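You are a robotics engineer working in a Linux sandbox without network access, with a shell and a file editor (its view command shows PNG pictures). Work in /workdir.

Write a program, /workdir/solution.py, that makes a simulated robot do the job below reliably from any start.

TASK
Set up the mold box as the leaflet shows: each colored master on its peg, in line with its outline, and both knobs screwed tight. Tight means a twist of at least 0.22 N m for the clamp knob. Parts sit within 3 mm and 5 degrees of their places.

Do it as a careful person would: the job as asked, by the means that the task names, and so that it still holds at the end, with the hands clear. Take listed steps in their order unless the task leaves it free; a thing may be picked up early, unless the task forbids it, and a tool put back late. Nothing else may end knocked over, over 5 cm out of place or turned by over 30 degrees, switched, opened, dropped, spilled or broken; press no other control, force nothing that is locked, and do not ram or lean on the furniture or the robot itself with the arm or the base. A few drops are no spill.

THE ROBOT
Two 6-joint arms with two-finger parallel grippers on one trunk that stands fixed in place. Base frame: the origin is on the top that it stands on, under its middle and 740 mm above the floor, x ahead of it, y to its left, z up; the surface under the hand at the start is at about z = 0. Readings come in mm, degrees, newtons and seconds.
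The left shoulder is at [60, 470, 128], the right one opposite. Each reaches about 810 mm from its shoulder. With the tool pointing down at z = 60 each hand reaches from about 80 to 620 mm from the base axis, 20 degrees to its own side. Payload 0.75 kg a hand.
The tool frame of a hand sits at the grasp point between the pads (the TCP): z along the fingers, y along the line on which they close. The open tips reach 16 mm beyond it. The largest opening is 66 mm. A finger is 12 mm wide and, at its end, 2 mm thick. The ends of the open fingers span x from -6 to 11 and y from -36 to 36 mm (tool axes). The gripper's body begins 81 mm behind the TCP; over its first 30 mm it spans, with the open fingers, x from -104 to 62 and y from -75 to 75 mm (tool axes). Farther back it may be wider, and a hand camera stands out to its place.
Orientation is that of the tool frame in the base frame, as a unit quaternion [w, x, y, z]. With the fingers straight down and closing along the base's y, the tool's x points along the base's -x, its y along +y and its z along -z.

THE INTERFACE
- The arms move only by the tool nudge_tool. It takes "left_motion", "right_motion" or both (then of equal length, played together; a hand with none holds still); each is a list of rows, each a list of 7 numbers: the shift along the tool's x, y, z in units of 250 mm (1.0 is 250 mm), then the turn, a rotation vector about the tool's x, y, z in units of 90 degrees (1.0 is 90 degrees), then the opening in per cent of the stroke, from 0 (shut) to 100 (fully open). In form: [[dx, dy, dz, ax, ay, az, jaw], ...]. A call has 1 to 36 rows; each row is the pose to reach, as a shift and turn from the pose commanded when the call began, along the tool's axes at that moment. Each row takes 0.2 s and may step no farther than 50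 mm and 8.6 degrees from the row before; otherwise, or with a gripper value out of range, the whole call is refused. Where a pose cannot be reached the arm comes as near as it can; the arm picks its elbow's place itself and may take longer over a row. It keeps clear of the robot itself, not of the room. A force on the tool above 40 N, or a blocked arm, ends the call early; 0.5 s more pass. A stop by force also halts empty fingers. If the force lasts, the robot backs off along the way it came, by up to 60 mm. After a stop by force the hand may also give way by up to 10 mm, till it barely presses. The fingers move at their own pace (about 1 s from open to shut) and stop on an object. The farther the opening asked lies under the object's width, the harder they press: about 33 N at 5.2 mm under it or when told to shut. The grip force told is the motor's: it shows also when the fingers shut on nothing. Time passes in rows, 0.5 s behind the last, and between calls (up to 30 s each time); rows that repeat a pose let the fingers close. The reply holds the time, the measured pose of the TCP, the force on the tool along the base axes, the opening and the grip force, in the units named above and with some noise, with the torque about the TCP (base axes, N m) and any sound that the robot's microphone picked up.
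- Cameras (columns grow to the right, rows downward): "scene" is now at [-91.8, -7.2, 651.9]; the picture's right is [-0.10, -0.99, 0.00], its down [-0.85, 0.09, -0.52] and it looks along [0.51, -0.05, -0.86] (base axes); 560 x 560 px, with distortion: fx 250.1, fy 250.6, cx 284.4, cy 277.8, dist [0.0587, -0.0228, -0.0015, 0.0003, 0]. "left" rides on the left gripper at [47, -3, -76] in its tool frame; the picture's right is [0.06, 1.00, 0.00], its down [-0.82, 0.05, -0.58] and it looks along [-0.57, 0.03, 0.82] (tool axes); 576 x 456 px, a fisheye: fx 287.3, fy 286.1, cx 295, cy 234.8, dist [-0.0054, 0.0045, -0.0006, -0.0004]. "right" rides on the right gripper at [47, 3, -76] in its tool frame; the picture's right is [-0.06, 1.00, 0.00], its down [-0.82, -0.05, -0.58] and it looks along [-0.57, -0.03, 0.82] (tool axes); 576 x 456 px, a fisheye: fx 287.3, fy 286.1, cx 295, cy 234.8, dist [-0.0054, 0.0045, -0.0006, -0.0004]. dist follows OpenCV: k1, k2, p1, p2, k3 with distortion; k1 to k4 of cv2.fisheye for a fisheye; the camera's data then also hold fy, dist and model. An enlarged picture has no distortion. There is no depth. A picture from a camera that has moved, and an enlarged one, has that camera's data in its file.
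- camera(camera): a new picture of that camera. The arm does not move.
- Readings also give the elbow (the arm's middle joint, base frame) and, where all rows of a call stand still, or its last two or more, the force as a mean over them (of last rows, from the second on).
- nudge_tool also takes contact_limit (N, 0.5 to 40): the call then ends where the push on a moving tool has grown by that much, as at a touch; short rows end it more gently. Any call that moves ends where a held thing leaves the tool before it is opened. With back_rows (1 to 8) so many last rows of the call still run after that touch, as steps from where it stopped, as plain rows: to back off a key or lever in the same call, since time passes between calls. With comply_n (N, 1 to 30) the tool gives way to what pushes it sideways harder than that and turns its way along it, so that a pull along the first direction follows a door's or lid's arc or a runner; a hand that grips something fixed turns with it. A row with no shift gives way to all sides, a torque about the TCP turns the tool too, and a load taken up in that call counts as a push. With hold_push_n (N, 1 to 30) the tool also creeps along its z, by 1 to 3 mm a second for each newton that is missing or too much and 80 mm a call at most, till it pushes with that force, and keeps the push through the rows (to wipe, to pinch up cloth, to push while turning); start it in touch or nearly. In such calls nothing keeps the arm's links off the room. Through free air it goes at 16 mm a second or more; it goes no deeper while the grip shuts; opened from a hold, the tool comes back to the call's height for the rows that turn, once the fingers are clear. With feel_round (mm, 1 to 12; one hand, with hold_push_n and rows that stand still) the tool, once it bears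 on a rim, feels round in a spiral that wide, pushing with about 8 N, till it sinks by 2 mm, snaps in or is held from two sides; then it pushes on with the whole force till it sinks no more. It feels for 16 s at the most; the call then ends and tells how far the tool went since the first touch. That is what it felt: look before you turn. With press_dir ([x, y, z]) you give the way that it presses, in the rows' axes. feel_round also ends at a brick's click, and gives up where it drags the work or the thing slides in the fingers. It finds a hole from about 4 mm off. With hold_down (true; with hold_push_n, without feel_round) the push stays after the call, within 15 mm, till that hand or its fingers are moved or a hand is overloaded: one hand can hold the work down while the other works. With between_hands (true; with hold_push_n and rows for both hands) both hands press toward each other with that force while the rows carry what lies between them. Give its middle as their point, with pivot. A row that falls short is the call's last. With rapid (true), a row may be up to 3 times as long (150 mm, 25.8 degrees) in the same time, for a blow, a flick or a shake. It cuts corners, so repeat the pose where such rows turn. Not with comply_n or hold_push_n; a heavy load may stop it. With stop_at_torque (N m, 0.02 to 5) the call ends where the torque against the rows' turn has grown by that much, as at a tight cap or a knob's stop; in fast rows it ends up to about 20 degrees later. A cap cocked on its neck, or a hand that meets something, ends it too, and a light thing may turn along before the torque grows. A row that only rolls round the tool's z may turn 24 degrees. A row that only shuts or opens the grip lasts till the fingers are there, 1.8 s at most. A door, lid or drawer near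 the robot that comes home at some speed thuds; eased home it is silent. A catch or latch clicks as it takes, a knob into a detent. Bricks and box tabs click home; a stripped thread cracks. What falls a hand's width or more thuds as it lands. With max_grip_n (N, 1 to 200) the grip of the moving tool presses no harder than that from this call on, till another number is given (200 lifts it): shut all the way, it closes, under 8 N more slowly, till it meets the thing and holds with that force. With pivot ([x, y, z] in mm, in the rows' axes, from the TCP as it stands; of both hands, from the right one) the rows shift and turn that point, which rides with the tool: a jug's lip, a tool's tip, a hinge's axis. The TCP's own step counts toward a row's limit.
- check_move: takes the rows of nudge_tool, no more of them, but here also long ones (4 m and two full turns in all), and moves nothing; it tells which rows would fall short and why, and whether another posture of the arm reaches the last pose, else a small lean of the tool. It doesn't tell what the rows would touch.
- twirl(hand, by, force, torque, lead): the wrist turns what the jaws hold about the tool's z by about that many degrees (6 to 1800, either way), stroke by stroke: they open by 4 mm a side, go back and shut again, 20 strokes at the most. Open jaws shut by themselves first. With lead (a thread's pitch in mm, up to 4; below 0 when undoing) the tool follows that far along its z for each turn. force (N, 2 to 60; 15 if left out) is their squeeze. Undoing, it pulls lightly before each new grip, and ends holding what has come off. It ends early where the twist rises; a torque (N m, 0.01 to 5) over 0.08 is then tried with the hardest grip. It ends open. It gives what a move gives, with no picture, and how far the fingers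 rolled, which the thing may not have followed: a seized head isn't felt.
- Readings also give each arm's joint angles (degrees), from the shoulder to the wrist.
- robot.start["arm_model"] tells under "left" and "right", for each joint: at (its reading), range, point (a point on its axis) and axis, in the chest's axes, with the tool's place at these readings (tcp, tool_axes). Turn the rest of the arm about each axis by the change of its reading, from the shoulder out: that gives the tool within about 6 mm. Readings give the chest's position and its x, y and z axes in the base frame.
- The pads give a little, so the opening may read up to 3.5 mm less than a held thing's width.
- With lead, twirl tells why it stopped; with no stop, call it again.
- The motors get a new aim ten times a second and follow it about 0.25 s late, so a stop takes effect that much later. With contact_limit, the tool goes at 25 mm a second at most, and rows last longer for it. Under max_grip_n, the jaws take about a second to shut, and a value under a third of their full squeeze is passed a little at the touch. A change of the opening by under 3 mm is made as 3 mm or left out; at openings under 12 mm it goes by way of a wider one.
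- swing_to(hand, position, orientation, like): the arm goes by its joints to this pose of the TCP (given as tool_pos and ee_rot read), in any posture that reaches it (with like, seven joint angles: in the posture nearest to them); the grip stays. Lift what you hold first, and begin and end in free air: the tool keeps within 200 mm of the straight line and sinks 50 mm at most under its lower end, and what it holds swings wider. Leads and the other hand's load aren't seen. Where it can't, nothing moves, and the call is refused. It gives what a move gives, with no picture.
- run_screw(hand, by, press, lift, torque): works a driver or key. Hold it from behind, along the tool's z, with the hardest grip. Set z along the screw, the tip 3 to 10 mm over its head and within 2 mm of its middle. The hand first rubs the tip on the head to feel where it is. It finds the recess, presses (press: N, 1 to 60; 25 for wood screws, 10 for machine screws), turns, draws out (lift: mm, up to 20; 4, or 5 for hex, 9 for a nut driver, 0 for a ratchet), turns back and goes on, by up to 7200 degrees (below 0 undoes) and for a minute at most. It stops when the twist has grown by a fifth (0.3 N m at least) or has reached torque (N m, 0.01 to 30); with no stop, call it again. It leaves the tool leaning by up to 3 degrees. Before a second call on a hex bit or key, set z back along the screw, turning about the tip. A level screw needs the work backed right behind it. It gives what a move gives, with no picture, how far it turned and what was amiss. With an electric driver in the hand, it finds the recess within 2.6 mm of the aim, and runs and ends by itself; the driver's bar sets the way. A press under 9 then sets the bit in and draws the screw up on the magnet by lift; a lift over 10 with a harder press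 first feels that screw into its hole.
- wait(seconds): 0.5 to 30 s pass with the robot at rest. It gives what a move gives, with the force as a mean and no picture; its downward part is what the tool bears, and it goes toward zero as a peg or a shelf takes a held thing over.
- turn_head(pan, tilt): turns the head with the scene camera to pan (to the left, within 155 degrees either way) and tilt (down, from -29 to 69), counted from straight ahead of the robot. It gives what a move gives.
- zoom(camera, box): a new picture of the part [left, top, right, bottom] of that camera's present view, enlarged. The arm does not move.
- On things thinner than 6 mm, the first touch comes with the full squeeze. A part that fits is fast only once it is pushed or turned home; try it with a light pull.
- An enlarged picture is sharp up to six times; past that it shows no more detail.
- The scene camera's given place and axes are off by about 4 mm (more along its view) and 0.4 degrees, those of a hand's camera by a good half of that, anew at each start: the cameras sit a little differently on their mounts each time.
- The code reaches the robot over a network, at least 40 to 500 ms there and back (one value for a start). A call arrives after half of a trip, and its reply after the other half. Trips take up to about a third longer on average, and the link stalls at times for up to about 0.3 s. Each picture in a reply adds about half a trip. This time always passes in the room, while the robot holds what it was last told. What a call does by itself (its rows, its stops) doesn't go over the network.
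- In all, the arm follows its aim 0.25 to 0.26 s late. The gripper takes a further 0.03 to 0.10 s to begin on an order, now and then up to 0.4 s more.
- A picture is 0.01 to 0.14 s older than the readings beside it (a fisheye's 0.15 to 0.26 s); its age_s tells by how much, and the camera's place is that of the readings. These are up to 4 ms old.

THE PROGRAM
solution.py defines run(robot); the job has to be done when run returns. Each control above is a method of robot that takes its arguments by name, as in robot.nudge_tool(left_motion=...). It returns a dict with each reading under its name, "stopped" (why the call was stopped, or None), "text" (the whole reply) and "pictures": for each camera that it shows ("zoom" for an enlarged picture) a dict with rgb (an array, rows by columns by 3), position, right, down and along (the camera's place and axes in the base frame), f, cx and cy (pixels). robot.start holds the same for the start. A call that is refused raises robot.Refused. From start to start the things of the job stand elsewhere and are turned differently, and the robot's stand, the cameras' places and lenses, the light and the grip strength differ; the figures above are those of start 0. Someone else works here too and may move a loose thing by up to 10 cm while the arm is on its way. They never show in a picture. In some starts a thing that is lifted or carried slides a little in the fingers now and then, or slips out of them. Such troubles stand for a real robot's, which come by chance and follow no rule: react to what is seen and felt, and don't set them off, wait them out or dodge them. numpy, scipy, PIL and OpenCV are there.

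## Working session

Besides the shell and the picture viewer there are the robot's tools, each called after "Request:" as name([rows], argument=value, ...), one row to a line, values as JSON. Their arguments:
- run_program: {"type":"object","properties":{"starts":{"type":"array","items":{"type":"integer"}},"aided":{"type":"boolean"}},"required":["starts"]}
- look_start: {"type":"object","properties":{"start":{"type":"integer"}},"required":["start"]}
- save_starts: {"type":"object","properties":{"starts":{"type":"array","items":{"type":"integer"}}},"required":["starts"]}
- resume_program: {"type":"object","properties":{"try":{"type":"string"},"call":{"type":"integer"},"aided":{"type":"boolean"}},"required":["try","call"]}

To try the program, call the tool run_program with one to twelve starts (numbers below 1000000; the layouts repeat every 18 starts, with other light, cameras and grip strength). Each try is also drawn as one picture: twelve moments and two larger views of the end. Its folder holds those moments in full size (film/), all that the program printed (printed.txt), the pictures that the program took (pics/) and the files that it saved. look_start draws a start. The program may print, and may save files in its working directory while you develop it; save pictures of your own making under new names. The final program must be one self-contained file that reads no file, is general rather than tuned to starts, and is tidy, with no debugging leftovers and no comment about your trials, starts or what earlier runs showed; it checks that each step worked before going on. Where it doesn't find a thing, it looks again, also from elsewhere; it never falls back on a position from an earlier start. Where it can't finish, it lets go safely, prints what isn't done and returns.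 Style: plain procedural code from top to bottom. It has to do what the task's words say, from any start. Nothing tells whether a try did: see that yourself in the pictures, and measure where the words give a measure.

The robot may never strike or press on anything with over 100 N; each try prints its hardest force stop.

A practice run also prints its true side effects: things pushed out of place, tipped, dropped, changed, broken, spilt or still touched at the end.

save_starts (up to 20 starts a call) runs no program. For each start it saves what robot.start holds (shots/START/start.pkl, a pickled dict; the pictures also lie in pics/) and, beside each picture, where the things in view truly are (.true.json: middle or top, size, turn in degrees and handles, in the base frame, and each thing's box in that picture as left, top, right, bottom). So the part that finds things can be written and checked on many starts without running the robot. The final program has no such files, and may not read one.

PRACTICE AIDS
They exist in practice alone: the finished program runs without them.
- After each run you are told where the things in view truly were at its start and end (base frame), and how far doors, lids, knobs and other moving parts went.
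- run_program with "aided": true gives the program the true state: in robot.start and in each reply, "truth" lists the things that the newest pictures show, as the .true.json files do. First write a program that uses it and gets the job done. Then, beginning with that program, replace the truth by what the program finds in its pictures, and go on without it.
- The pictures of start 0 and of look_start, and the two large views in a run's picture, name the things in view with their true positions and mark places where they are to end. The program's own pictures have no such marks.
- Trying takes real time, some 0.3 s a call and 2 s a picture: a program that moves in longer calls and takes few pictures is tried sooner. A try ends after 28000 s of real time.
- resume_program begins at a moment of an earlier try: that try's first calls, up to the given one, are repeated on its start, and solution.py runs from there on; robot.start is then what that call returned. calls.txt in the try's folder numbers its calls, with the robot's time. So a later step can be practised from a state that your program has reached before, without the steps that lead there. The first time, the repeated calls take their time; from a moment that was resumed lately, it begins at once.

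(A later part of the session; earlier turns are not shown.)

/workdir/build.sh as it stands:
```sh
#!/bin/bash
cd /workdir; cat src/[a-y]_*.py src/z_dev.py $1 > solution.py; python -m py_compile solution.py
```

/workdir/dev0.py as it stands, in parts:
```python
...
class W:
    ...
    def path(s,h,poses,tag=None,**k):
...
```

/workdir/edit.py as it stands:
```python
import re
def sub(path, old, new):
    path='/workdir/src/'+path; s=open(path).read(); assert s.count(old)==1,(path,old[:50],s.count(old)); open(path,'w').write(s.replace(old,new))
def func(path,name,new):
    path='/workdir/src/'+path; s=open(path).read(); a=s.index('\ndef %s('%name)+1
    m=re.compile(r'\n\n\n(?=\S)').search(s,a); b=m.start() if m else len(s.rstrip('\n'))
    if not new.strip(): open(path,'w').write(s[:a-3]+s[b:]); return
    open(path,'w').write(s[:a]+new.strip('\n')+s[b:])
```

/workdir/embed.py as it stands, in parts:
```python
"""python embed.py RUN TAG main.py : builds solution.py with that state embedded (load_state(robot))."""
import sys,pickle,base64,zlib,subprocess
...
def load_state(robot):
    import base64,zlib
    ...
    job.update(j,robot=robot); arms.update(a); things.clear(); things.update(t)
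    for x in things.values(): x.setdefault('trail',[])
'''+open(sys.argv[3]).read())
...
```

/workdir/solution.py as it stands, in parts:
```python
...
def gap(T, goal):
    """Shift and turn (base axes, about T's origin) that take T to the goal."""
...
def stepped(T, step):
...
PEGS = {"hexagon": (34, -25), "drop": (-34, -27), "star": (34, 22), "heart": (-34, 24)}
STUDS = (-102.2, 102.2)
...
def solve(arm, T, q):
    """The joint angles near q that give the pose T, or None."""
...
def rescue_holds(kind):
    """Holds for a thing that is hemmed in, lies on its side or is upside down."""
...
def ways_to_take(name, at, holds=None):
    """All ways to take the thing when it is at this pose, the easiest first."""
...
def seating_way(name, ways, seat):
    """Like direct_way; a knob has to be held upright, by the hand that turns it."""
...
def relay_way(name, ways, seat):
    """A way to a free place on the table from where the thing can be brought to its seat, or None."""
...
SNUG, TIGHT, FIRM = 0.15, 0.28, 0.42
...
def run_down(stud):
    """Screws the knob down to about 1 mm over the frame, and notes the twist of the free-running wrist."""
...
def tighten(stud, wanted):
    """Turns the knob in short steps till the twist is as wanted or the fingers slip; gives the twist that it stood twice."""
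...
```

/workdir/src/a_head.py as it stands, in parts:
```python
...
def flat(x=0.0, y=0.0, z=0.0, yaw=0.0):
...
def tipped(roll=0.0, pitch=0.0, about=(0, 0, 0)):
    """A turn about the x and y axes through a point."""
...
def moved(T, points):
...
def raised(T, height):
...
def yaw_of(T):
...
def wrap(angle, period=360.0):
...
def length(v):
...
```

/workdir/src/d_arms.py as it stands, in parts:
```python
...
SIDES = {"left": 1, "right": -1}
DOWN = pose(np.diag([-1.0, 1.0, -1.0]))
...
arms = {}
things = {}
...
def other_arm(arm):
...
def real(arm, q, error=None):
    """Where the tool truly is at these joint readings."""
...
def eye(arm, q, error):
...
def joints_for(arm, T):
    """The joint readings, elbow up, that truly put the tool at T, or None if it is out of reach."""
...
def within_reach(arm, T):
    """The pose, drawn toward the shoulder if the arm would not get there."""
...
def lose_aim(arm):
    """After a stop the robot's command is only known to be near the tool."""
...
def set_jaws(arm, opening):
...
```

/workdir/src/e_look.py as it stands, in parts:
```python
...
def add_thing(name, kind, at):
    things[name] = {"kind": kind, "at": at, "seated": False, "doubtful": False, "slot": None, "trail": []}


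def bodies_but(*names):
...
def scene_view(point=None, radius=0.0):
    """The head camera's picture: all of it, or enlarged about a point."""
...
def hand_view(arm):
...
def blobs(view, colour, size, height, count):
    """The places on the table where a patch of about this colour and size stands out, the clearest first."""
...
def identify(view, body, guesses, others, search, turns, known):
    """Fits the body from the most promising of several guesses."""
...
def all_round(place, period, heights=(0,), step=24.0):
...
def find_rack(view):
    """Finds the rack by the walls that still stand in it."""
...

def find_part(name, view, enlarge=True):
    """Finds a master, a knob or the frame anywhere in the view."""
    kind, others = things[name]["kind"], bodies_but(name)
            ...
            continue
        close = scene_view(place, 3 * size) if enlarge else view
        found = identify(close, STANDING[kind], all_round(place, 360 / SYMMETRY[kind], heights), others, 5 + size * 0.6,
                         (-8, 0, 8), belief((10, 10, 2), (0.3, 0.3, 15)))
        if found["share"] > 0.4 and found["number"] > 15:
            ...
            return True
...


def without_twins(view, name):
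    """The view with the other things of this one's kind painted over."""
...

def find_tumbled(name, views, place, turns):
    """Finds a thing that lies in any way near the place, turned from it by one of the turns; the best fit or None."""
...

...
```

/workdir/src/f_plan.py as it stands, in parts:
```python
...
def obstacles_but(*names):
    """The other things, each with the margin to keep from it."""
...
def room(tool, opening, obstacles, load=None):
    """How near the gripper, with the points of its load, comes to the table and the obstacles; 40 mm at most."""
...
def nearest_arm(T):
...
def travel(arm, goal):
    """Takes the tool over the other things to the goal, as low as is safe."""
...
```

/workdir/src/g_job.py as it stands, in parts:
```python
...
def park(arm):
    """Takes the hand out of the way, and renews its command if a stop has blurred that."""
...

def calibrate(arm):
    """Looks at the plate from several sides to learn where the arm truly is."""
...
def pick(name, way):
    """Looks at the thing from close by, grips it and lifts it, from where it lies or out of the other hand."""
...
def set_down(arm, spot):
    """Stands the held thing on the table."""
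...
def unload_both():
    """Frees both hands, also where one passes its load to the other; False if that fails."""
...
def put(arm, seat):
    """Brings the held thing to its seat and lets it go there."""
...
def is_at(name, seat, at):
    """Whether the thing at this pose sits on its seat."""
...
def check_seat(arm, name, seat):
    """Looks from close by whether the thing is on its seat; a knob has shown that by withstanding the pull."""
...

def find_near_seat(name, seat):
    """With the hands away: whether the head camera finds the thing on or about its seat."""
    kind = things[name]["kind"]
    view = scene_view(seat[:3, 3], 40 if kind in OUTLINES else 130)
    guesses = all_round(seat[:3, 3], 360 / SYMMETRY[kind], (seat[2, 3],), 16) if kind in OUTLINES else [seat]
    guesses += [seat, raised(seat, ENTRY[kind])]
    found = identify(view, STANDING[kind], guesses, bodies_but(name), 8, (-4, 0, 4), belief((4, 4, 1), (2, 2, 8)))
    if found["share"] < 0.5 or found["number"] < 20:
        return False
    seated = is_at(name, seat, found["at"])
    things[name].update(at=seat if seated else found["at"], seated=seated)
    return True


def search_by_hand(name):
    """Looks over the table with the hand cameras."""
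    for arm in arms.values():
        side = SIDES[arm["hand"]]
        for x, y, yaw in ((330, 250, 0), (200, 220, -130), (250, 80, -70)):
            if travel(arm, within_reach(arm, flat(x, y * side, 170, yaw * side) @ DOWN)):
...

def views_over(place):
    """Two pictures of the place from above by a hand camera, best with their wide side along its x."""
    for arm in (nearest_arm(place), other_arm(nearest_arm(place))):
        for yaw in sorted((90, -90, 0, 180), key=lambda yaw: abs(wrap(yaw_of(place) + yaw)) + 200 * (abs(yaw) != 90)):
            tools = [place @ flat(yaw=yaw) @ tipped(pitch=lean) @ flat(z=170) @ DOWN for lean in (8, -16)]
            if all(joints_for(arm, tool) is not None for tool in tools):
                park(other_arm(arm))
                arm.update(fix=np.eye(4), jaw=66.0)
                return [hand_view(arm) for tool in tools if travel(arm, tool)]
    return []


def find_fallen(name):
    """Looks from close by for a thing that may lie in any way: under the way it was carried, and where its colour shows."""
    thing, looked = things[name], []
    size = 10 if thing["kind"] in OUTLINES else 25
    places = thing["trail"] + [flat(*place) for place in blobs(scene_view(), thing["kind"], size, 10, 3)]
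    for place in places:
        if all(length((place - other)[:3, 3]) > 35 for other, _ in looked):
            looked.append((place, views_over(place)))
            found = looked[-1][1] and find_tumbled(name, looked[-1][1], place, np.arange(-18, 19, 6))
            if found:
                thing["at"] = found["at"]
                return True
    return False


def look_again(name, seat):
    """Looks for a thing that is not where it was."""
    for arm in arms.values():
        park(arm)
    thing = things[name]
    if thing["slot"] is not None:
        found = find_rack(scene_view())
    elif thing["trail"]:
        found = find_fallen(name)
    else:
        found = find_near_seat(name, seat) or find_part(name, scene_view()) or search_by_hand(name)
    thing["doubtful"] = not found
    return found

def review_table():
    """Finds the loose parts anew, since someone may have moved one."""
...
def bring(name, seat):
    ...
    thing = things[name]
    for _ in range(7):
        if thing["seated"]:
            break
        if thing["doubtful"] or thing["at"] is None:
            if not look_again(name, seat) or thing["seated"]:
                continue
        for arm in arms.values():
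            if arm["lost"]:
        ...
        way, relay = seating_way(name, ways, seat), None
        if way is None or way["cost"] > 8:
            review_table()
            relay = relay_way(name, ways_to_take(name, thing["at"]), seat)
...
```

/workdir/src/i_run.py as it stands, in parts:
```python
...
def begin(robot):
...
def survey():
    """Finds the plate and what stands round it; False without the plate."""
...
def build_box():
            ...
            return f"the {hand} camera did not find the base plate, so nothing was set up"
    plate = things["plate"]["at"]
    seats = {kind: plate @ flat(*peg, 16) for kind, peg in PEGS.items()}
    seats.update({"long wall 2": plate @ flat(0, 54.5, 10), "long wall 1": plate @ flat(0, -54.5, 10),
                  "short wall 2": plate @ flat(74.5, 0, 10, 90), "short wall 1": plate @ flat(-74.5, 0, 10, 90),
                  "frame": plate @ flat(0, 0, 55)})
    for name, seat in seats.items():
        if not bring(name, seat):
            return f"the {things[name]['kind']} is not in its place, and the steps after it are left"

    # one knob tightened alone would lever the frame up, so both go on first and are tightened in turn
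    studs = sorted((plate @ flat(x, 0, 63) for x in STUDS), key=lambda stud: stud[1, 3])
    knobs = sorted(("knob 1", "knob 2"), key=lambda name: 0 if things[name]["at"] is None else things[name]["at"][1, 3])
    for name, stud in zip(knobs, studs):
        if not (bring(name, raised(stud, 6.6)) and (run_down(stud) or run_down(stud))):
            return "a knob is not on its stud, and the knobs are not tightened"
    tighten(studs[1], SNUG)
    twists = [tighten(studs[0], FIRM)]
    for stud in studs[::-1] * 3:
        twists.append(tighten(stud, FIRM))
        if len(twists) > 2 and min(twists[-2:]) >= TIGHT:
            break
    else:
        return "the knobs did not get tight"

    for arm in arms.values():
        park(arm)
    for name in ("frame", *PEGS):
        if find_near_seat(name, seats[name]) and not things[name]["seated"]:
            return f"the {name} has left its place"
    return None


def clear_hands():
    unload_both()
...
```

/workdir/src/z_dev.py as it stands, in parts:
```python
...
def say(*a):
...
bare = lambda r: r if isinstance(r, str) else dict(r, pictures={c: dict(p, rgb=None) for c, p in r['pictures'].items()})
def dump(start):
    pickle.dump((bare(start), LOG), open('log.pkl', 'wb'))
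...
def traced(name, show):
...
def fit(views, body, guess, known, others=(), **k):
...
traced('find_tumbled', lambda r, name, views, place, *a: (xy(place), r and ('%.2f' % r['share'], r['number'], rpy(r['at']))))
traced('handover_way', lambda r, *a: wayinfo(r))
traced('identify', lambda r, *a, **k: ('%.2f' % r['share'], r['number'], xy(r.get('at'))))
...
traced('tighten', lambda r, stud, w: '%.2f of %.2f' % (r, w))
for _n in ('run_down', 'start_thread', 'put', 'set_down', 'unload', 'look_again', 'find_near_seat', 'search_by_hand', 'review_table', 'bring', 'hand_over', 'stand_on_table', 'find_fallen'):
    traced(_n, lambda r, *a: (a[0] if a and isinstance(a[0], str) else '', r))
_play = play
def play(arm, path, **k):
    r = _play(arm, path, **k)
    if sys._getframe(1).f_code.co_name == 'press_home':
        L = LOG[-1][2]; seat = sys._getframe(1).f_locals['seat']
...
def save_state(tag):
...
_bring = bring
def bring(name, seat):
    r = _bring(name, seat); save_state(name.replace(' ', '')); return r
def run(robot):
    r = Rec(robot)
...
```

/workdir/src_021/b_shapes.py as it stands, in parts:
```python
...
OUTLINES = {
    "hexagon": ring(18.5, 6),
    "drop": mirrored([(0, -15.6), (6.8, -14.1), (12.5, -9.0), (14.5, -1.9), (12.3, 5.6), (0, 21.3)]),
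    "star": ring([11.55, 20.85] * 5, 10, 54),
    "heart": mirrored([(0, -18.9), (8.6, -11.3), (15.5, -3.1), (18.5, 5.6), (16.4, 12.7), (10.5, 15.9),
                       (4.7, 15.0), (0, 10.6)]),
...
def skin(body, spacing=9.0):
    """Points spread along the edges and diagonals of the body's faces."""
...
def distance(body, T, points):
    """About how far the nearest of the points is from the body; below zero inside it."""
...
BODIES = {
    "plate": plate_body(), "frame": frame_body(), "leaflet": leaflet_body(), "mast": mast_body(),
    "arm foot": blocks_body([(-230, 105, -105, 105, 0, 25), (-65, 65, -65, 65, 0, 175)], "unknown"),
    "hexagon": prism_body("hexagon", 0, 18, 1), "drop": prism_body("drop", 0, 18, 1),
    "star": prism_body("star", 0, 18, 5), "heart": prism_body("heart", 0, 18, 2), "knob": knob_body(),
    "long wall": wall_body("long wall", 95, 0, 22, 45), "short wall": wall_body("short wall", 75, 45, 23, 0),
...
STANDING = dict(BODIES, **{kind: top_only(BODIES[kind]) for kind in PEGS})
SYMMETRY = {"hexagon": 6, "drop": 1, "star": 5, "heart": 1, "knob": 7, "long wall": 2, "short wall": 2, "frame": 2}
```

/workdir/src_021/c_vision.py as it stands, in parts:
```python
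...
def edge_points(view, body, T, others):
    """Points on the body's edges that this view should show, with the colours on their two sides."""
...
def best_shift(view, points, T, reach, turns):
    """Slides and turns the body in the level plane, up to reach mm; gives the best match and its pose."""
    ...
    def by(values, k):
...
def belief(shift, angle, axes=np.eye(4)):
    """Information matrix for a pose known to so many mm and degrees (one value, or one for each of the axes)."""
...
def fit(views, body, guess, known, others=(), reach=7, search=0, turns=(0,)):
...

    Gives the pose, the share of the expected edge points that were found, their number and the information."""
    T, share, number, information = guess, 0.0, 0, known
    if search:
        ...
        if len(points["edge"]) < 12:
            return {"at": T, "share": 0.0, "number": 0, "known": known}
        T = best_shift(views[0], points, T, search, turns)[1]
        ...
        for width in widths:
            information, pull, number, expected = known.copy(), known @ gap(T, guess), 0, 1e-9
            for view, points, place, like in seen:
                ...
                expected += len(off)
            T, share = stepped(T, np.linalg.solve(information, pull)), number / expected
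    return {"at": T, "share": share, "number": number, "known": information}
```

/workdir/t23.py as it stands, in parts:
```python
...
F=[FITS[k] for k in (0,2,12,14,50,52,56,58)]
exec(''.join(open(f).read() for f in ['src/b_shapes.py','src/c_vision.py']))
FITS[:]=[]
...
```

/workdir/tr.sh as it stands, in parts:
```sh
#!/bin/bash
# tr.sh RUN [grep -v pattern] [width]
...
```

View /workdir/pics/a.png

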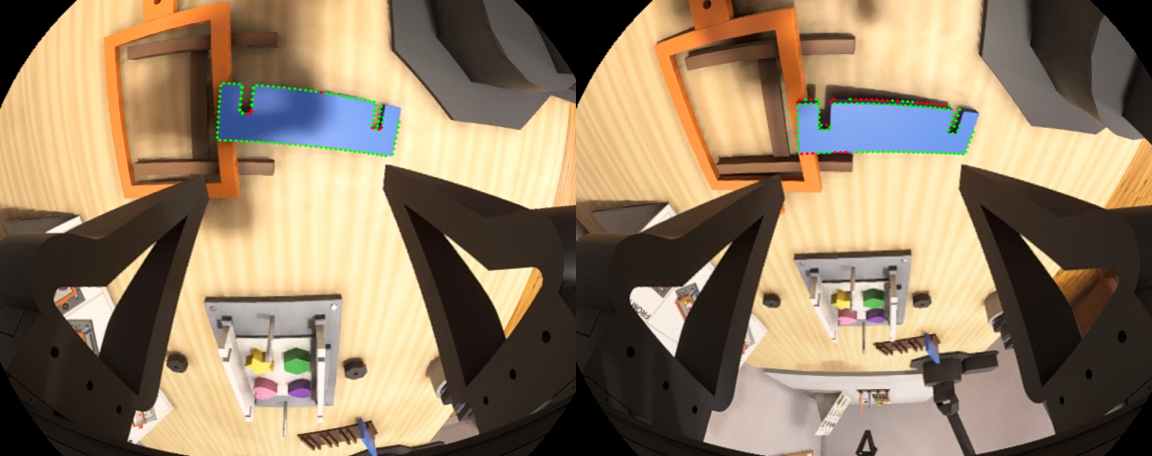

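```bash
cd /workdir; ls -la data | head -30 | awk '{print $5,$9}' | tr '\n' ' '; cat grab.py; python - <<'EOF'
import sys; sys.path.insert(0,'/workdir')
from edit import *
func('e_look.py','find_tumbled','''
def ways_to_lie(kind):
    if kind in OUTLINES:
        lies = [tipped(0), tipped(180)] + [tipped(90) @ flat(yaw=spin) for spin in range(0, 360 // SYMMETRY[kind], 30)]
        return [flat(yaw=yaw) @ T for T in lies for yaw in range(0, 360, 15)]
    rolls = (0, -15, 15) if kind == "frame" else np.arange(0, 360, 22.5)
    return [flat(yaw=yaw) @ tipped(roll) for roll in rolls for yaw in np.arange(0, 180, 7.5)]


def find_tumbled(name, views, place):
    """Finds a thing that lies in any way near the place; gives the best fit, or None."""
    kind, others, plain = things[name]["kind"], bodies_but(name), without_twins(views[0], name)
    body, points, ranked, fits = BODIES[kind], skin(BODIES[kind]), [], []
    for lie in ways_to_lie(kind):
        T = place @ lie @ flat(*-points.mean(0))
        T = raised(T, 5 - moved(T, points)[:, 2].min())
        seen = edge_points(plain, body, T, [])
        if len(seen["edge"]) >= 12:
            ranked.append(best_shift(plain, seen, T, 55, (0,)))
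    solid = [(other, at) for other, at in others if any(other is BODIES[each] for each in (kind, "plate", "leaflet"))]
    for _, T in sorted(ranked, key=lambda entry: -entry[0])[:20]:
        T = fit(views, body, T, belief(10, 10), others, reach=12)["at"]
        found = fit(views, body, T, belief(6, 6), others, reach=8)
        ends = moved(found["at"], points)
        if min(ends[:, 2].min(), *(distance(other, at, ends) for other, at in solid)) > -5:
            fits.append(found)
    fits = [found for found in fits if found["share"] > 0.45 and found["number"] > 40]
    return max(fits, key=lambda found: found["share"] * found["number"], default=None)
''')
sub('e_look.py','def find_part(name, view, enlarge=True):\n    """Finds a master, a knob or the frame anywhere in the view."""','def find_part(name, view):\n    """Finds an upright master, knob or frame anywhere in the head camera\'s view."""')
sub('e_look.py','''        close = scene_view(place, 3 * size) if enlarge else view
        found = identify(close, STANDING[kind], all_round(place, 360 / SYMMETRY[kind], heights), others, 5 + size * 0.6,
                         (-8, 0, 8), belief((10, 10, 2), (0.3, 0.3, 15)))''','''        found = identify(scene_view(place, 3 * size), STANDING[kind], all_round(place, 360 / SYMMETRY[kind], heights),
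                         others, 5 + size * 0.6, (-8, 0, 8), belief((10, 10, 2), (0.3, 0.3, 15)))''')
func('g_job.py','search_by_hand','')
func('g_job.py','views_over','''
def views_over(place):
    """Two pictures of the place from above by a hand camera, best with their wide side along its x."""
    for arm in (nearest_arm(place), other_arm(nearest_arm(place))):
        obstacles = obstacles_but()
        for yaw in sorted(range(-180, 180, 45), key=lambda yaw: abs(wrap(yaw_of(place) + yaw)) + 5 * abs(abs(yaw) - 90)):
            tools = [place @ flat(yaw=yaw) @ tipped(pitch=lean) @ flat(z=170) @ DOWN for lean in (8, -16)]
            if all(joints_for(arm, tool) is not None and room(tool, 66, obstacles) > 12 for tool in tools):
                park(other_arm(arm))
                arm.update(fix=np.eye(4), jaw=66.0)
                views = [hand_view(arm) for tool in tools if travel(arm, tool)]
                if views:
                    return views
    return []


def likely_places(name):
    """Where a lost thing may be: under the way it was carried, where it was, and where its colour shows."""
    thing = things[name]
    size = 10 if thing["kind"] in OUTLINES else 25
    yield from thing["trail"]
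    if thing["at"] is not None:
        yield flat(*thing["at"][:2, 3], 0, yaw_of(thing["at"]))
    park_both()
    yield from (flat(*place) for place in blobs(scene_view(), thing["kind"], size, 10, 4))
    for arm in arms.values():
        side = SIDES[arm["hand"]]
        for x, y, yaw in ((330, 250, 0), (200, 220, -130), (250, 80, -70)):
            park(other_arm(arm))
            if travel(arm, within_reach(arm, flat(x, y * side, 170, yaw * side) @ DOWN)):
                yield from (flat(*place) for place in blobs(hand_view(arm), thing["kind"], size, 10, 2))
''')
func('g_job.py','find_fallen','''
def find_fallen(name):
    """Looks from close by for a thing that may lie in any way, and at the walls beside it."""
    looked = []
    for place in likely_places(name):
        if any(length((place - other)[:3, 3]) < 35 for other in looked):
            continue
        looked.append(place)
        views = views_over(place)
        found = views and find_tumbled(name, views, place)
        if found:
            things[name].update(at=found["at"], slot=None)
            for other, thing in things.items():
                if thing["slot"] is not None and thing["at"] is not None:
                    beside = fit(views, BODIES[thing["kind"]], thing["at"], belief((6, 6, 2), 2), bodies_but(other), search=8)
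                    thing["at"] = beside["at"] if beside["share"] > 0.5 and beside["number"] > 60 else thing["at"]
            return True
    return False
''')
func('g_job.py','look_again','''
def look_again(name, seat, closely):
    """Looks for a thing that is not where it was: with the head camera if it should be upright, else from close by."""
    thing, found = things[name], False
    if not closely and not thing["trail"]:
        park_both()
        if thing["slot"] is not None:
            found = find_rack(scene_view())
        else:
            found = find_near_seat(name, seat) or ("wall" not in thing["kind"] and find_part(name, scene_view()))
    thing["doubtful"] = not (found or find_fallen(name))
    return not thing["doubtful"]
''')
func('g_job.py','find_near_seat','''
def find_near_seat(name, seat):
    """With the hands away: whether the head camera finds the thing on or about its seat."""
    kind, others, known = things[name]["kind"], bodies_but(name), belief((4, 4, 1), (1, 1, 8))
    view = scene_view(seat[:3, 3], 40 if kind in OUTLINES else 130)
    found = fit([view], STANDING[kind], seat, known, others, search=4, turns=(-4, 0, 4))
    if found["share"] < 0.6 and kind in OUTLINES:
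        guesses = all_round(seat[:3, 3], 360 / SYMMETRY[kind], (seat[2, 3],), 16)
        found = identify(view, STANDING[kind], guesses, others, 8, (-4, 0, 4), known)
    if found["share"] < 0.55 or found["number"] < 40:
        return False
    seated = is_at(name, seat, found["at"])
    things[name].update(at=seat if seated else found["at"], seated=seated)
    return True
''')
sub('g_job.py','''def calibrate(''','''def park_both():
    for arm in arms.values():
        park(arm)


def calibrate(''')
sub('g_job.py','''    for arm in arms.values():
        park(arm)
    view = scene_view()''','''    park_both()
    view = scene_view()''')
sub('g_job.py','''    for _ in range(7):
        if thing["seated"]:
            break
        if thing["doubtful"] or thing["at"] is None:
            if not look_again(name, seat) or thing["seated"]:
                continue
''','''    for attempt in range(9):
        if (thing["doubtful"] or thing["at"] is None) and not look_again(name, seat, attempt >= 3):
            return False
        if thing["seated"]:
            break
''')
sub('g_job.py','''        if way is None or way["cost"] > 8:
''','''        if ways and (way is None or way["cost"] > 8):
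''')
sub('z_dev.py',"'search_by_hand', ","")
sub('z_dev.py',"def dump(start):","DROP = {}\ndef dump(start):")
sub('z_dev.py','''    r = _play(arm, path, **k)
''','''    if sys._getframe(1).f_code.co_name == 'travel' and arm['load'] in DROP and sys._getframe(2).f_code.co_name in ('put', 'set_down'):
        n = min(DROP.pop(arm['load']), len(path) - 4); _play(arm, path[:n]); arm['jaw'] = arm['width'] + 10; _play(arm, path[n:n + 3]); set_jaws(arm, 0); lose_aim(arm)
        say('DROP', arm['load'], n, len(path), real(arm, arm['q'])[:3, 3], arm['width']); return False
    r = _play(arm, path, **k)
''')
EOF
sed -n '/^def bring/,$p' src/g_job.py
```

```text
  4096 . 4096 .. 57659858 020_start20.pkl 25658640 020_start21.pkl 41799411 020_start22.pkl 15067898 020_start23.pkl 27090819 020_start24.pkl 3174263 020_start25.pkl 5552118 020_start26.pkl 56306067 020_start27.pkl 63008492 020_start28.pkl 22179786 020_start29.pkl 41646090 020_start30.pkl 41952855 020_start31.pkl 7985309 T_025_start42.pkl import sys
sys.argv=sys.argv[:2]
exec(open('/workdir/replay.py').read().split("if __name__")[0])
CASES=[]; _f=_fit
def _fit(views,body,guess,known,others=(),**k):
    r=_f(views,body,guess,known,others,**k)
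    CASES.append(dict(id=len(FITS),caller=sys._getframe(2).f_code.co_name,views=[{a:b for a,b in v.items() if a!='image'} for v in views],body=body,guess=guess,known=known,others=list(others),k=k,old=r))
    return r
replay(); pickle.dump(CASES,open('/tmp/cases_%s.pkl'%sys.argv[1],'wb'))
def bring(name, seat):
    """Gets one part onto its seat, by way of a free place on the table where one grip does not serve."""
    thing = things[name]
    for attempt in range(9):
        if (thing["doubtful"] or thing["at"] is None) and not look_again(name, seat, attempt >= 3):
            return False
        if thing["seated"]:
            break
        for arm in arms.values():
            if arm["lost"]:
                park(arm)
        ways = ways_to_take(name, thing["at"])
        way, relay = seating_way(name, ways, seat), None
        if ways and (way is None or way["cost"] > 8):
            review_table()
            relay = relay_way(name, ways_to_take(name, thing["at"]), seat)
        if relay and (way is None or relay["cost"] + 4 < way["cost"]):
            if pick(name, relay):
                set_down(relay["arm"], relay["to"])
        elif way is None:
            ways = ways_to_take(name, thing["at"], rescue_holds(thing["kind"]))
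            thing["doubtful"] = not (ways and pick(name, ways[0]))
        elif pick(name, way) and put(way["arm"], way["to"]):
            check_seat(way["arm"], name, way["to"])
        if not unload_both():
            return False
    return thing["seated"]
```

```bash
cd /workdir; python - <<'EOF'
import sys; sys.path.insert(0,'/workdir')
from edit import *
sub('c_vision.py','''    Gives the pose, the share of the expected edge points that were found, their number and the information."""
    T, share, number, information = guess, 0.0, 0, known''','''    Gives the pose, the share and number of edge points found, the number expected, and the information."""
    T, number, expected, information = guess, 0, 0, known''')
sub('c_vision.py','''            return {"at": T, "share": 0.0, "number": 0, "known": known}''','''            return {"at": T, "share": 0.0, "number": 0, "expected": 0, "known": known}''')
sub('c_vision.py','''known @ gap(T, guess), 0, 1e-9''','''known @ gap(T, guess), 0, 0''')
sub('c_vision.py','''            T, share = stepped(T, np.linalg.solve(information, pull)), number / expected
    return {"at": T, "share": share, "number": number, "known": information}''','''            T = stepped(T, np.linalg.solve(information, pull))
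    return {"at": T, "share": number / max(expected, 1), "number": number, "expected": expected, "known": information}''')
func('g_job.py','find_near_seat','''
def find_near_seat(name, seat):
    """With the hands away: whether the head camera finds the thing on or about its seat."""
    thing, others, known = things[name], bodies_but(name), belief((4, 4, 1), (1, 1, 8))
    kind = thing["kind"]
    view = scene_view(seat[:3, 3], 40 if kind in OUTLINES else 130)
    found = fit([view], STANDING[kind], seat, known, others, search=4, turns=(-4, 0, 4))
    if found["share"] < 0.25 and found["expected"] > 60:
        thing.update(seated=False, doubtful=True)
    if found["share"] < 0.6 and kind in OUTLINES:
        guesses = all_round(seat[:3, 3], 360 / SYMMETRY[kind], (seat[2, 3],), 16)
        found = identify(view, STANDING[kind], guesses, others, 8, (-4, 0, 4), known)
    if found["share"] < 0.55 or found["number"] < 40:
        return False
    seated = is_at(name, seat, found["at"])
    thing.update(at=seat if seated else found["at"], seated=seated, doubtful=False)
    return True


def review_seats():
    """Makes sure that what was seated still is, as far as the head camera sees it."""
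    park_both()
    for name, thing in things.items():
        if thing["seated"] and thing["kind"] != "knob":
            find_near_seat(name, thing["at"])
''')
func('g_job.py','look_again','''
def look_again(name, seat):
    """Looks for a thing that is not where it was: with the head camera if it should be upright, else from close by."""
    thing, found = things[name], False
    if thing["tries"] < 4 and not thing["trail"]:
        park_both()
        if thing["slot"] is not None:
            found = find_rack(scene_view())
        else:
            found = find_near_seat(name, seat) or ("wall" not in thing["kind"] and find_part(name, scene_view()))
    thing["doubtful"] = not (found or find_fallen(name))
    return not thing["doubtful"]
''')
func('g_job.py','bring','''
def bring(name, seat):
    """Takes a part to its seat or, where one grip does not serve, to a free place on the table."""
    thing = things[name]
    if any(arm["lost"] for arm in arms.values()):
        park_both()
    ways = ways_to_take(name, thing["at"])
    way, relay = seating_way(name, ways, seat), None
    if ways and (way is None or way["cost"] > 8):
        review_table()
        relay = relay_way(name, ways_to_take(name, thing["at"]), seat)
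    if relay and (way is None or relay["cost"] + 4 < way["cost"]):
        if pick(name, relay):
            set_down(relay["arm"], relay["to"])
    elif way is None:
        ways = ways_to_take(name, thing["at"], rescue_holds(thing["kind"]))
        thing["doubtful"] = not (ways and pick(name, ways[0]))
    elif pick(name, way) and put(way["arm"], way["to"]):
        check_seat(way["arm"], name, way["to"])


def seat_all(seats):
    """Works on the first part that is not on its seat till all are; gives one that could not be seated, or None."""
    while True:
        name = next((name for name in seats if not things[name]["seated"]), None)
        if name is None:
            return None
        thing = things[name]
        thing["tries"] += 1
        if thing["tries"] > 10 or ((thing["doubtful"] or thing["at"] is None) and not look_again(name, seats[name])):
            return name
        if not thing["seated"]:
            bring(name, seats[name])
        if not unload_both():
            return name
        if thing["at"] is None:
            review_seats()
''')
sub('e_look.py','"trail": []}','"trail": [], "tries": 0}')
s=open('src/i_run.py').read()
a=s.index('    plate = things["plate"]["at"]\n    seats'); b=s.index('def clear_hands')
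s=s[:a]+'''    plate = things["plate"]["at"]
    seats = {kind: plate @ flat(*peg, 16) for kind, peg in PEGS.items()}
    missing = seat_all(seats)
    if not missing:
        review_seats()
        seats.update({"long wall 2": plate @ flat(0, 54.5, 10), "long wall 1": plate @ flat(0, -54.5, 10),
                      "short wall 2": plate @ flat(74.5, 0, 10, 90), "short wall 1": plate @ flat(-74.5, 0, 10, 90),
                      "frame": plate @ flat(0, 0, 55)})
        missing = seat_all(seats)
    if missing:
        return f"the {things[missing]['kind']} is not in its place, and the steps after it are left"

    # one knob tightened alone would lever the frame up, so both go on first and are tightened in turn
    studs = sorted((plate @ flat(x, 0, 63) for x in STUDS), key=lambda stud: stud[1, 3])
    knobs = sorted(("knob 1", "knob 2"), key=lambda name: 0 if things[name]["at"] is None else things[name]["at"][1, 3])
    for name, stud in zip(knobs, studs):
        if seat_all({name: raised(stud, 6.6)}) or not (run_down(stud) or run_down(stud)):
            return "a knob is not on its stud, and the knobs are not tightened"
    tighten(studs[1], SNUG)
    twists = [tighten(studs[0], FIRM)]
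    for stud in studs[::-1] * 3:
        twists.append(tighten(stud, FIRM))
        if len(twists) > 2 and min(twists[-2:]) >= TIGHT:
            break
    else:
        return "the knobs did not get tight"
    review_seats()
    return next((f"the {things[name]['kind']} has left its place" for name in seats if not things[name]["seated"]), None)


'''+s[b:]
open('src/i_run.py','w').write(s)
sub('z_dev.py',"'review_table', 'bring',","'review_table', 'review_seats',")
sub('z_dev.py',"    r = _bring(name, seat); save_state(name.replace(' ', '')); return r","    _bring(name, seat)\n    if things[name]['seated']: save_state(name.replace(' ', ''))")
sub('z_dev.py',"'find_near_seat', ","")
sub('z_dev.py',"traced('handover_way'","traced('find_near_seat', lambda r, name, seat: (name, r, things[name]['seated']))\ntraced('handover_way'")
s=open('embed.py').read().replace("x.setdefault('trail',[])","x.setdefault('trail',[]); x.setdefault('tries',0)"); open('embed.py','w').write(s)
EOF
cat > main6.py <<'EOF'
def dev_main(robot):
    begin(robot); survey()
    for arm in arms.values(): calibrate(arm)
    plate = things["plate"]["at"]
    seats = {"long wall 2": plate @ flat(0, 54.5, 10), "long wall 1": plate @ flat(0, -54.5, 10),
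             "short wall 2": plate @ flat(74.5, 0, 10, 90), "short wall 1": plate @ flat(-74.5, 0, 10, 90)}
    rng = np.random.default_rng(int(abs(plate[0, 3]) * 1000))
    for name in seats: DROP[name] = int(rng.integers(2, 7))
    say('MISSING', seat_all(seats))
    clear_hands()
EOF
./build.sh main6.py; python -m pyflakes solution.py 2>/dev/null | head
```

```text
(no output)
```

Request:
run_program(starts=[23,28,42,33])

```text
start 23: the program ran to its end; ended at 369 s after 144 calls; force stops 0; side effects: none; picture: runs/026_start23/film.png
truly, at the start (base frame, mm): heart master middle [434.0, -411.0, 9.0], turned 16.0 degrees; star master middle [90.0, -140.0, 9.0], turned -146.0 degrees; drop master middle [365.0, -412.0, 9.0], turned -123.0 degrees; hexagon master middle [419.0, -264.0, 9.0], turned 92.0 degrees; long wall middle [312.0, 287.0, 29.0], turned -87.0 degrees; short wall middle [270.0, 285.0, 29.0], turned -87.0 degrees; long wall middle [396.0, 291.0, 29.0], turned -87.0 degrees; short wall middle [354.0, 289.0, 29.0], turned -87.0 degrees; clamp frame middle [278.0, -224.0, 18.0], turned -84.0 degrees; clamp knob middle [210.0, 175.0, 10.0], turned -78.0 degrees; clamp knob middle [446.0, 115.0, 10.0], turned -51.0 degrees; frame rest middle [278.0, -224.0, 7.0], turned -84.0 degrees; leaflet middle [592.0, 35.0, 133.0], turned -91.0 degrees; wall rack middle [333.0, 288.0, 9.0], turned -87.0 degrees
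truly, at the end (base frame, mm): heart master middle [434.0, -411.0, 9.0], turned 16.0 degrees; star master middle [90.0, -140.0, 9.0], turned -146.0 degrees; drop master middle [365.0, -412.0, 9.0], turned -123.0 degrees; hexagon master middle [419.0, -264.0, 9.0], turned 92.0 degrees; long wall middle [231.0, 0.0, 35.0], turned -90.0 degrees; short wall middle [286.0, 75.0, 35.0], turned 0.0 degrees; long wall middle [340.0, 0.0, 35.0], turned -90.0 degrees; short wall middle [285.0, -75.0, 35.0], turned 0.0 degrees; clamp frame middle [278.0, -224.0, 18.0], turned -84.0 degrees; clamp knob middle [210.0, 175.0, 10.0], turned -78.0 degrees; clamp knob middle [446.0, 115.0, 10.0], turned -51.0 degrees; wall rack middle [323.0, 289.0, 9.0], turned -89.0 degrees; frame rest middle [278.0, -224.0, 7.0], turned -84.0 degrees

start 28: the program ran to its end; ended at 385 s after 144 calls; force stops 0; side effects: none; picture: runs/026_start28/film.png
truly, at the start (base frame, mm): heart master middle [511.0, -404.0, 9.0], turned 154.0 degrees; star master middle [474.0, -273.0, 9.0], turned 122.0 degrees; drop master middle [122.0, 52.0, 9.0], turned 94.0 degrees; hexagon master middle [142.0, -192.0, 9.0], turned -66.0 degrees; long wall middle [309.0, 256.0, 29.0], turned -74.0 degrees; short wall middle [269.0, 244.0, 29.0], turned -74.0 degrees; long wall middle [390.0, 279.0, 29.0], turned -74.0 degrees; short wall middle [349.0, 268.0, 29.0], turned -74.0 degrees; clamp frame middle [342.0, -243.0, 18.0], turned -97.0 degrees; clamp knob middle [170.0, 260.0, 10.0], turned 178.0 degrees; clamp knob middle [387.0, 79.0, 10.0], turned -30.0 degrees; frame rest middle [342.0, -243.0, 7.0], turned -97.0 degrees; wall rack middle [329.0, 262.0, 9.0],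 turned -74.0 degrees; leaflet middle [585.0, 27.0, 133.0], turned -76.0 degrees
truly, at the end (base frame, mm): heart master middle [511.0, -404.0, 9.0], turned 154.0 degrees; star master middle [474.0, -273.0, 9.0], turned 122.0 degrees; drop master middle [122.0, 52.0, 9.0], turned 94.0 degrees; hexagon master middle [142.0, -192.0, 9.0], turned -66.0 degrees; long wall middle [231.0, 0.0, 35.0], turned -90.0 degrees; short wall middle [286.0, 74.0, 35.0], turned 0.0 degrees; long wall middle [340.0, 0.0, 35.0], turned -90.0 degrees; short wall middle [286.0, -74.0, 35.0], turned 0.0 degrees; clamp frame middle [342.0, -243.0, 18.0], turned -97.0 degrees; clamp knob middle [170.0, 260.0, 10.0], turned 178.0 degrees; clamp knob middle [387.0, 79.0, 10.0], turned -30.0 degrees; wall rack middle [326.0, 262.0, 9.0], turned -74.0 degrees; frame rest middle [342.0, -243.0, 7.0], turned -97.0 degrees

start 42: the program ran to its end; ended at 415 s after 161 calls; force stops 0; side effects: none; picture: runs/026_start42/film.png
truly, at the start (base frame, mm): heart master middle [547.0, -447.0, 9.0], turned 59.0 degrees; star master middle [359.0, 117.0, 9.0], turned -35.0 degrees; drop master middle [141.0, -211.0, 9.0], turned 68.0 degrees; hexagon master middle [447.0, -244.0, 9.0], turned 147.0 degrees; long wall middle [169.0, 235.0, 29.0], turned -72.0 degrees; short wall middle [129.0, 222.0, 29.0], turned -72.0 degrees; long wall middle [249.0, 262.0, 29.0], turned -72.0 degrees; short wall middle [209.0, 249.0, 29.0], turned -72.0 degrees; clamp frame middle [331.0, -387.0, 18.0], turned -96.0 degrees; clamp knob middle [443.0, -47.0, 10.0], turned 118.0 degrees; clamp knob middle [179.0, -36.0, 10.0], turned -58.0 degrees; wall rack middle [189.0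, 242.0, 9.0], turned -72.0 degrees; frame rest middle [331.0, -387.0, 7.0], turned -96.0 degrees; leaflet middle [609.0, -85.0, 133.0], turned -92.0 degrees
truly, at the end (base frame, mm): heart master middle [547.0, -447.0, 9.0], turned 59.0 degrees; star master middle [359.0, 117.0, 9.0], turned -35.0 degrees; drop master middle [141.0, -211.0, 9.0], turned 68.0 degrees; hexagon master middle [447.0, -244.0, 9.0], turned 147.0 degrees; long wall middle [230.0, -50.0, 35.0], turned -90.0 degrees; short wall middle [284.0, 24.0, 35.0], turned 0.0 degrees; long wall middle [339.0, -50.0, 35.0], turned -90.0 degrees; short wall middle [285.0, -124.0, 35.0], turned -180.0 degrees; clamp frame middle [331.0, -387.0, 18.0], turned -96.0 degrees; clamp knob middle [443.0, -47.0, 10.0], turned 118.0 degrees; clamp knob middle [179.0, -36.0, 10.0], turned -58.0 degrees; frame rest middle [331.0, -387.0, 7.0], turned -96.0 degrees; wall rack middle [187.0, 242.0, 9.0], turned -71.0 degrees

start 33: the program ran to its end; ended at 382 s after 142 calls; force stops 0; side effects: none; picture: runs/026_start33/film.png
truly, at the start (base frame, mm): heart master middle [436.0, -98.0, 9.0], turned 157.0 degrees; star master middle [419.0, -170.0, 9.0], turned 131.0 degrees; drop master middle [353.0, -385.0, 9.0], turned 46.0 degrees; hexagon master middle [85.0, -17.0, 9.0], turned -131.0 degrees; long wall middle [331.0, 359.0, 29.0], turned -96.0 degrees; short wall middle [290.0, 363.0, 29.0], turned -96.0 degrees; long wall middle [415.0, 351.0, 29.0], turned -96.0 degrees; short wall middle [373.0, 355.0, 29.0], turned -96.0 degrees; clamp frame middle [306.0, -213.0, 18.0], turned -89.0 degrees; clamp knob middle [162.0, 82.0, 10.0], turned -2.0 degrees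; clamp knob middle [553.0, 398.0, 10.0], turned -119.0 degrees; wall rack middle [352.0, 357.0, 9.0], turned -96.0 degrees; frame rest middle [306.0, -213.0, 7.0], turned -89.0 degrees; leaflet middle [609.0, 101.0, 133.0], turned -82.0 degrees
truly, at the end (base frame, mm): heart master middle [436.0, -98.0, 9.0], turned 157.0 degrees; star master middle [419.0, -170.0, 9.0], turned 131.0 degrees; drop master middle [353.0, -385.0, 9.0], turned 46.0 degrees; hexagon master middle [85.0, -17.0, 9.0], turned -131.0 degrees; long wall middle [231.0, 50.0, 35.0], turned -90.0 degrees; short wall middle [285.0, 125.0, 35.0], turned 0.0 degrees; long wall middle [339.0, 50.0, 35.0], turned -90.0 degrees; short wall middle [285.0, -24.0, 35.0], turned 0.0 degrees; clamp frame middle [306.0, -213.0, 18.0], turned -89.0 degrees; clamp knob middle [162.0, 82.0, 10.0], turned -2.0 degrees; clamp knob middle [553.0, 398.0, 10.0], turned -119.0 degrees; wall rack middle [353.0, 357.0, 9.0], turned -98.0 degrees; frame rest middle [306.0, -213.0, 7.0], turned -89.0 degrees; leaflet middle [609.0, 101.0, 133.0], turned -82.0 degrees
```

```bash
cd /workdir; python summ.py 026; for s in 23 28 42 33; do ./tr.sh 026_start$s "" 130 | grep "DROP\|find_tumbled\|handover\|hand_over\|MISSING\|Error\|find_near_seat.*F"; done
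```

```text
23 |lo2 p3 |lo1 p2 |sh2 p8 |sh1 p5
28 |lo2 p2 |lo1 p2 |sh2 p6 |sh1 p5
33 |lo2 p2 |lo1 p4 |sh2 p5 |sh1 p5
42 |lo2 p2 |lo1 p2 |sh2 down |sh2 p5 |sh1 p5
[143] MISSING None
[143] MISSING None
[160] MISSING None
[141] MISSING None
```

```bash
cd /workdir; sed -i "s/sys._getframe(2).f_code.co_name in ('put', 'set_down')/sys._getframe(3).f_code.co_name in ('put', 'set_down')/" src/z_dev.py; ./build.sh main6.py
```

```text
(no output)
```

Request:
run_program(starts=[23,28,42])

```text
start 23: the program ran to its end; ended at 987 s after 322 calls; force stops 0; side effects: none; picture: runs/027_start23/film.png
truly, at the start (base frame, mm): heart master middle [434.0, -411.0, 9.0], turned 16.0 degrees; star master middle [90.0, -140.0, 9.0], turned -146.0 degrees; drop master middle [365.0, -412.0, 9.0], turned -123.0 degrees; hexagon master middle [419.0, -264.0, 9.0], turned 92.0 degrees; long wall middle [312.0, 287.0, 29.0], turned -87.0 degrees; short wall middle [270.0, 285.0, 29.0], turned -87.0 degrees; long wall middle [396.0, 291.0, 29.0], turned -87.0 degrees; short wall middle [354.0, 289.0, 29.0], turned -87.0 degrees; clamp frame middle [278.0, -224.0, 18.0], turned -84.0 degrees; clamp knob middle [210.0, 175.0, 10.0], turned -78.0 degrees; clamp knob middle [446.0, 115.0, 10.0], turned -51.0 degrees; frame rest middle [278.0, -224.0, 7.0], turned -84.0 degrees; leaflet middle [592.0, 35.0, 133.0], turned -91.0 degrees; wall rack middle [333.0, 288.0, 9.0], turned -87.0 degrees
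truly, at the end (base frame, mm): heart master middle [434.0, -411.0, 9.0], turned 16.0 degrees; star master middle [90.0, -140.0, 9.0], turned -146.0 degrees; drop master middle [365.0, -412.0, 9.0], turned -123.0 degrees; hexagon master middle [419.0, -264.0, 9.0], turned 92.0 degrees; long wall middle [231.0, 0.0, 35.0], turned 90.0 degrees; short wall middle [286.0, 75.0, 35.0], turned -180.0 degrees; long wall middle [340.0, 0.0, 35.0], turned 90.0 degrees; short wall middle [285.0, -74.0, 35.0], turned 0.0 degrees; clamp frame middle [278.0, -224.0, 18.0], turned -84.0 degrees; clamp knob middle [210.0, 175.0, 10.0], turned -78.0 degrees; clamp knob middle [446.0, 115.0, 10.0], turned -51.0 degrees; wall rack middle [323.0, 287.0, 9.0], turned -94.0 degrees; frame rest middle [278.0, -224.0, 7.0], turned -84.0 degrees

start 28: the program ran to its end; ended at 420 s after 88 calls; force stops 0; side effects: none; picture: runs/027_start28/film.png
truly, at the start (base frame, mm): heart master middle [511.0, -404.0, 9.0], turned 154.0 degrees; star master middle [474.0, -273.0, 9.0], turned 122.0 degrees; drop master middle [122.0, 52.0, 9.0], turned 94.0 degrees; hexagon master middle [142.0, -192.0, 9.0], turned -66.0 degrees; long wall middle [309.0, 256.0, 29.0], turned -74.0 degrees; short wall middle [269.0, 244.0, 29.0], turned -74.0 degrees; long wall middle [390.0, 279.0, 29.0], turned -74.0 degrees; short wall middle [349.0, 268.0, 29.0], turned -74.0 degrees; clamp frame middle [342.0, -243.0, 18.0], turned -97.0 degrees; clamp knob middle [170.0, 260.0, 10.0], turned 178.0 degrees; clamp knob middle [387.0, 79.0, 10.0], turned -30.0 degrees; frame rest middle [342.0, -243.0, 7.0], turned -97.0 degrees; wall rack middle [329.0, 262.0, 9.0],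 turned -74.0 degrees; leaflet middle [585.0, 27.0, 133.0], turned -76.0 degrees
truly, at the end (base frame, mm): heart master middle [511.0, -404.0, 9.0], turned 154.0 degrees; star master middle [474.0, -273.0, 9.0], turned 122.0 degrees; drop master middle [122.0, 52.0, 9.0], turned 94.0 degrees; hexagon master middle [142.0, -192.0, 9.0], turned -66.0 degrees; long wall middle [308.0, 256.0, 29.0], turned -74.0 degrees; short wall middle [268.0, 245.0, 29.0], turned -74.0 degrees; long wall middle [368.0, 259.0, 26.0], turned -74.0 degrees; short wall middle [347.0, 268.0, 29.0], turned -74.0 degrees; clamp frame middle [342.0, -243.0, 18.0], turned -97.0 degrees; clamp knob middle [170.0, 260.0, 10.0], turned 178.0 degrees; clamp knob middle [387.0, 79.0, 10.0], turned -30.0 degrees; wall rack middle [329.0, 262.0, 9.0], turned -74.0 degrees; frame rest middle [342.0, -243.0, 7.0], turned -97.0 degrees

start 42: the program ran to its end; ended at 862 s after 291 calls; force stops 0; side effects: none; picture: runs/027_start42/film.png
truly, at the start (base frame, mm): heart master middle [547.0, -447.0, 9.0], turned 59.0 degrees; star master middle [359.0, 117.0, 9.0], turned -35.0 degrees; drop master middle [141.0, -211.0, 9.0], turned 68.0 degrees; hexagon master middle [447.0, -244.0, 9.0], turned 147.0 degrees; long wall middle [169.0, 235.0, 29.0], turned -72.0 degrees; short wall middle [129.0, 222.0, 29.0], turned -72.0 degrees; long wall middle [249.0, 262.0, 29.0], turned -72.0 degrees; short wall middle [209.0, 249.0, 29.0], turned -72.0 degrees; clamp frame middle [331.0, -387.0, 18.0], turned -96.0 degrees; clamp knob middle [443.0, -47.0, 10.0], turned 118.0 degrees; clamp knob middle [179.0, -36.0, 10.0], turned -58.0 degrees; wall rack middle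 [189.0, 242.0, 9.0], turned -72.0 degrees; frame rest middle [331.0, -387.0, 7.0], turned -96.0 degrees; leaflet middle [609.0, -85.0, 133.0], turned -92.0 degrees
truly, at the end (base frame, mm): heart master middle [547.0, -447.0, 9.0], turned 59.0 degrees; star master middle [359.0, 117.0, 9.0], turned -35.0 degrees; drop master middle [141.0, -211.0, 9.0], turned 68.0 degrees; hexagon master middle [447.0, -244.0, 9.0], turned 147.0 degrees; long wall middle [231.0, -50.0, 35.0], turned 90.0 degrees; short wall middle [284.0, 25.0, 35.0], turned -180.0 degrees; long wall middle [339.0, -50.0, 35.0], turned -90.0 degrees; short wall middle [285.0, -124.0, 35.0], turned 0.0 degrees; clamp frame middle [331.0, -387.0, 18.0], turned -96.0 degrees; clamp knob middle [443.0, -47.0, 10.0], turned 118.0 degrees; clamp knob middle [179.0, -36.0, 10.0], turned -58.0 degrees; frame rest middle [331.0, -387.0, 7.0], turned -96.0 degrees; wall rack middle [188.0, 242.0, 9.0], turned -71.0 degrees
```

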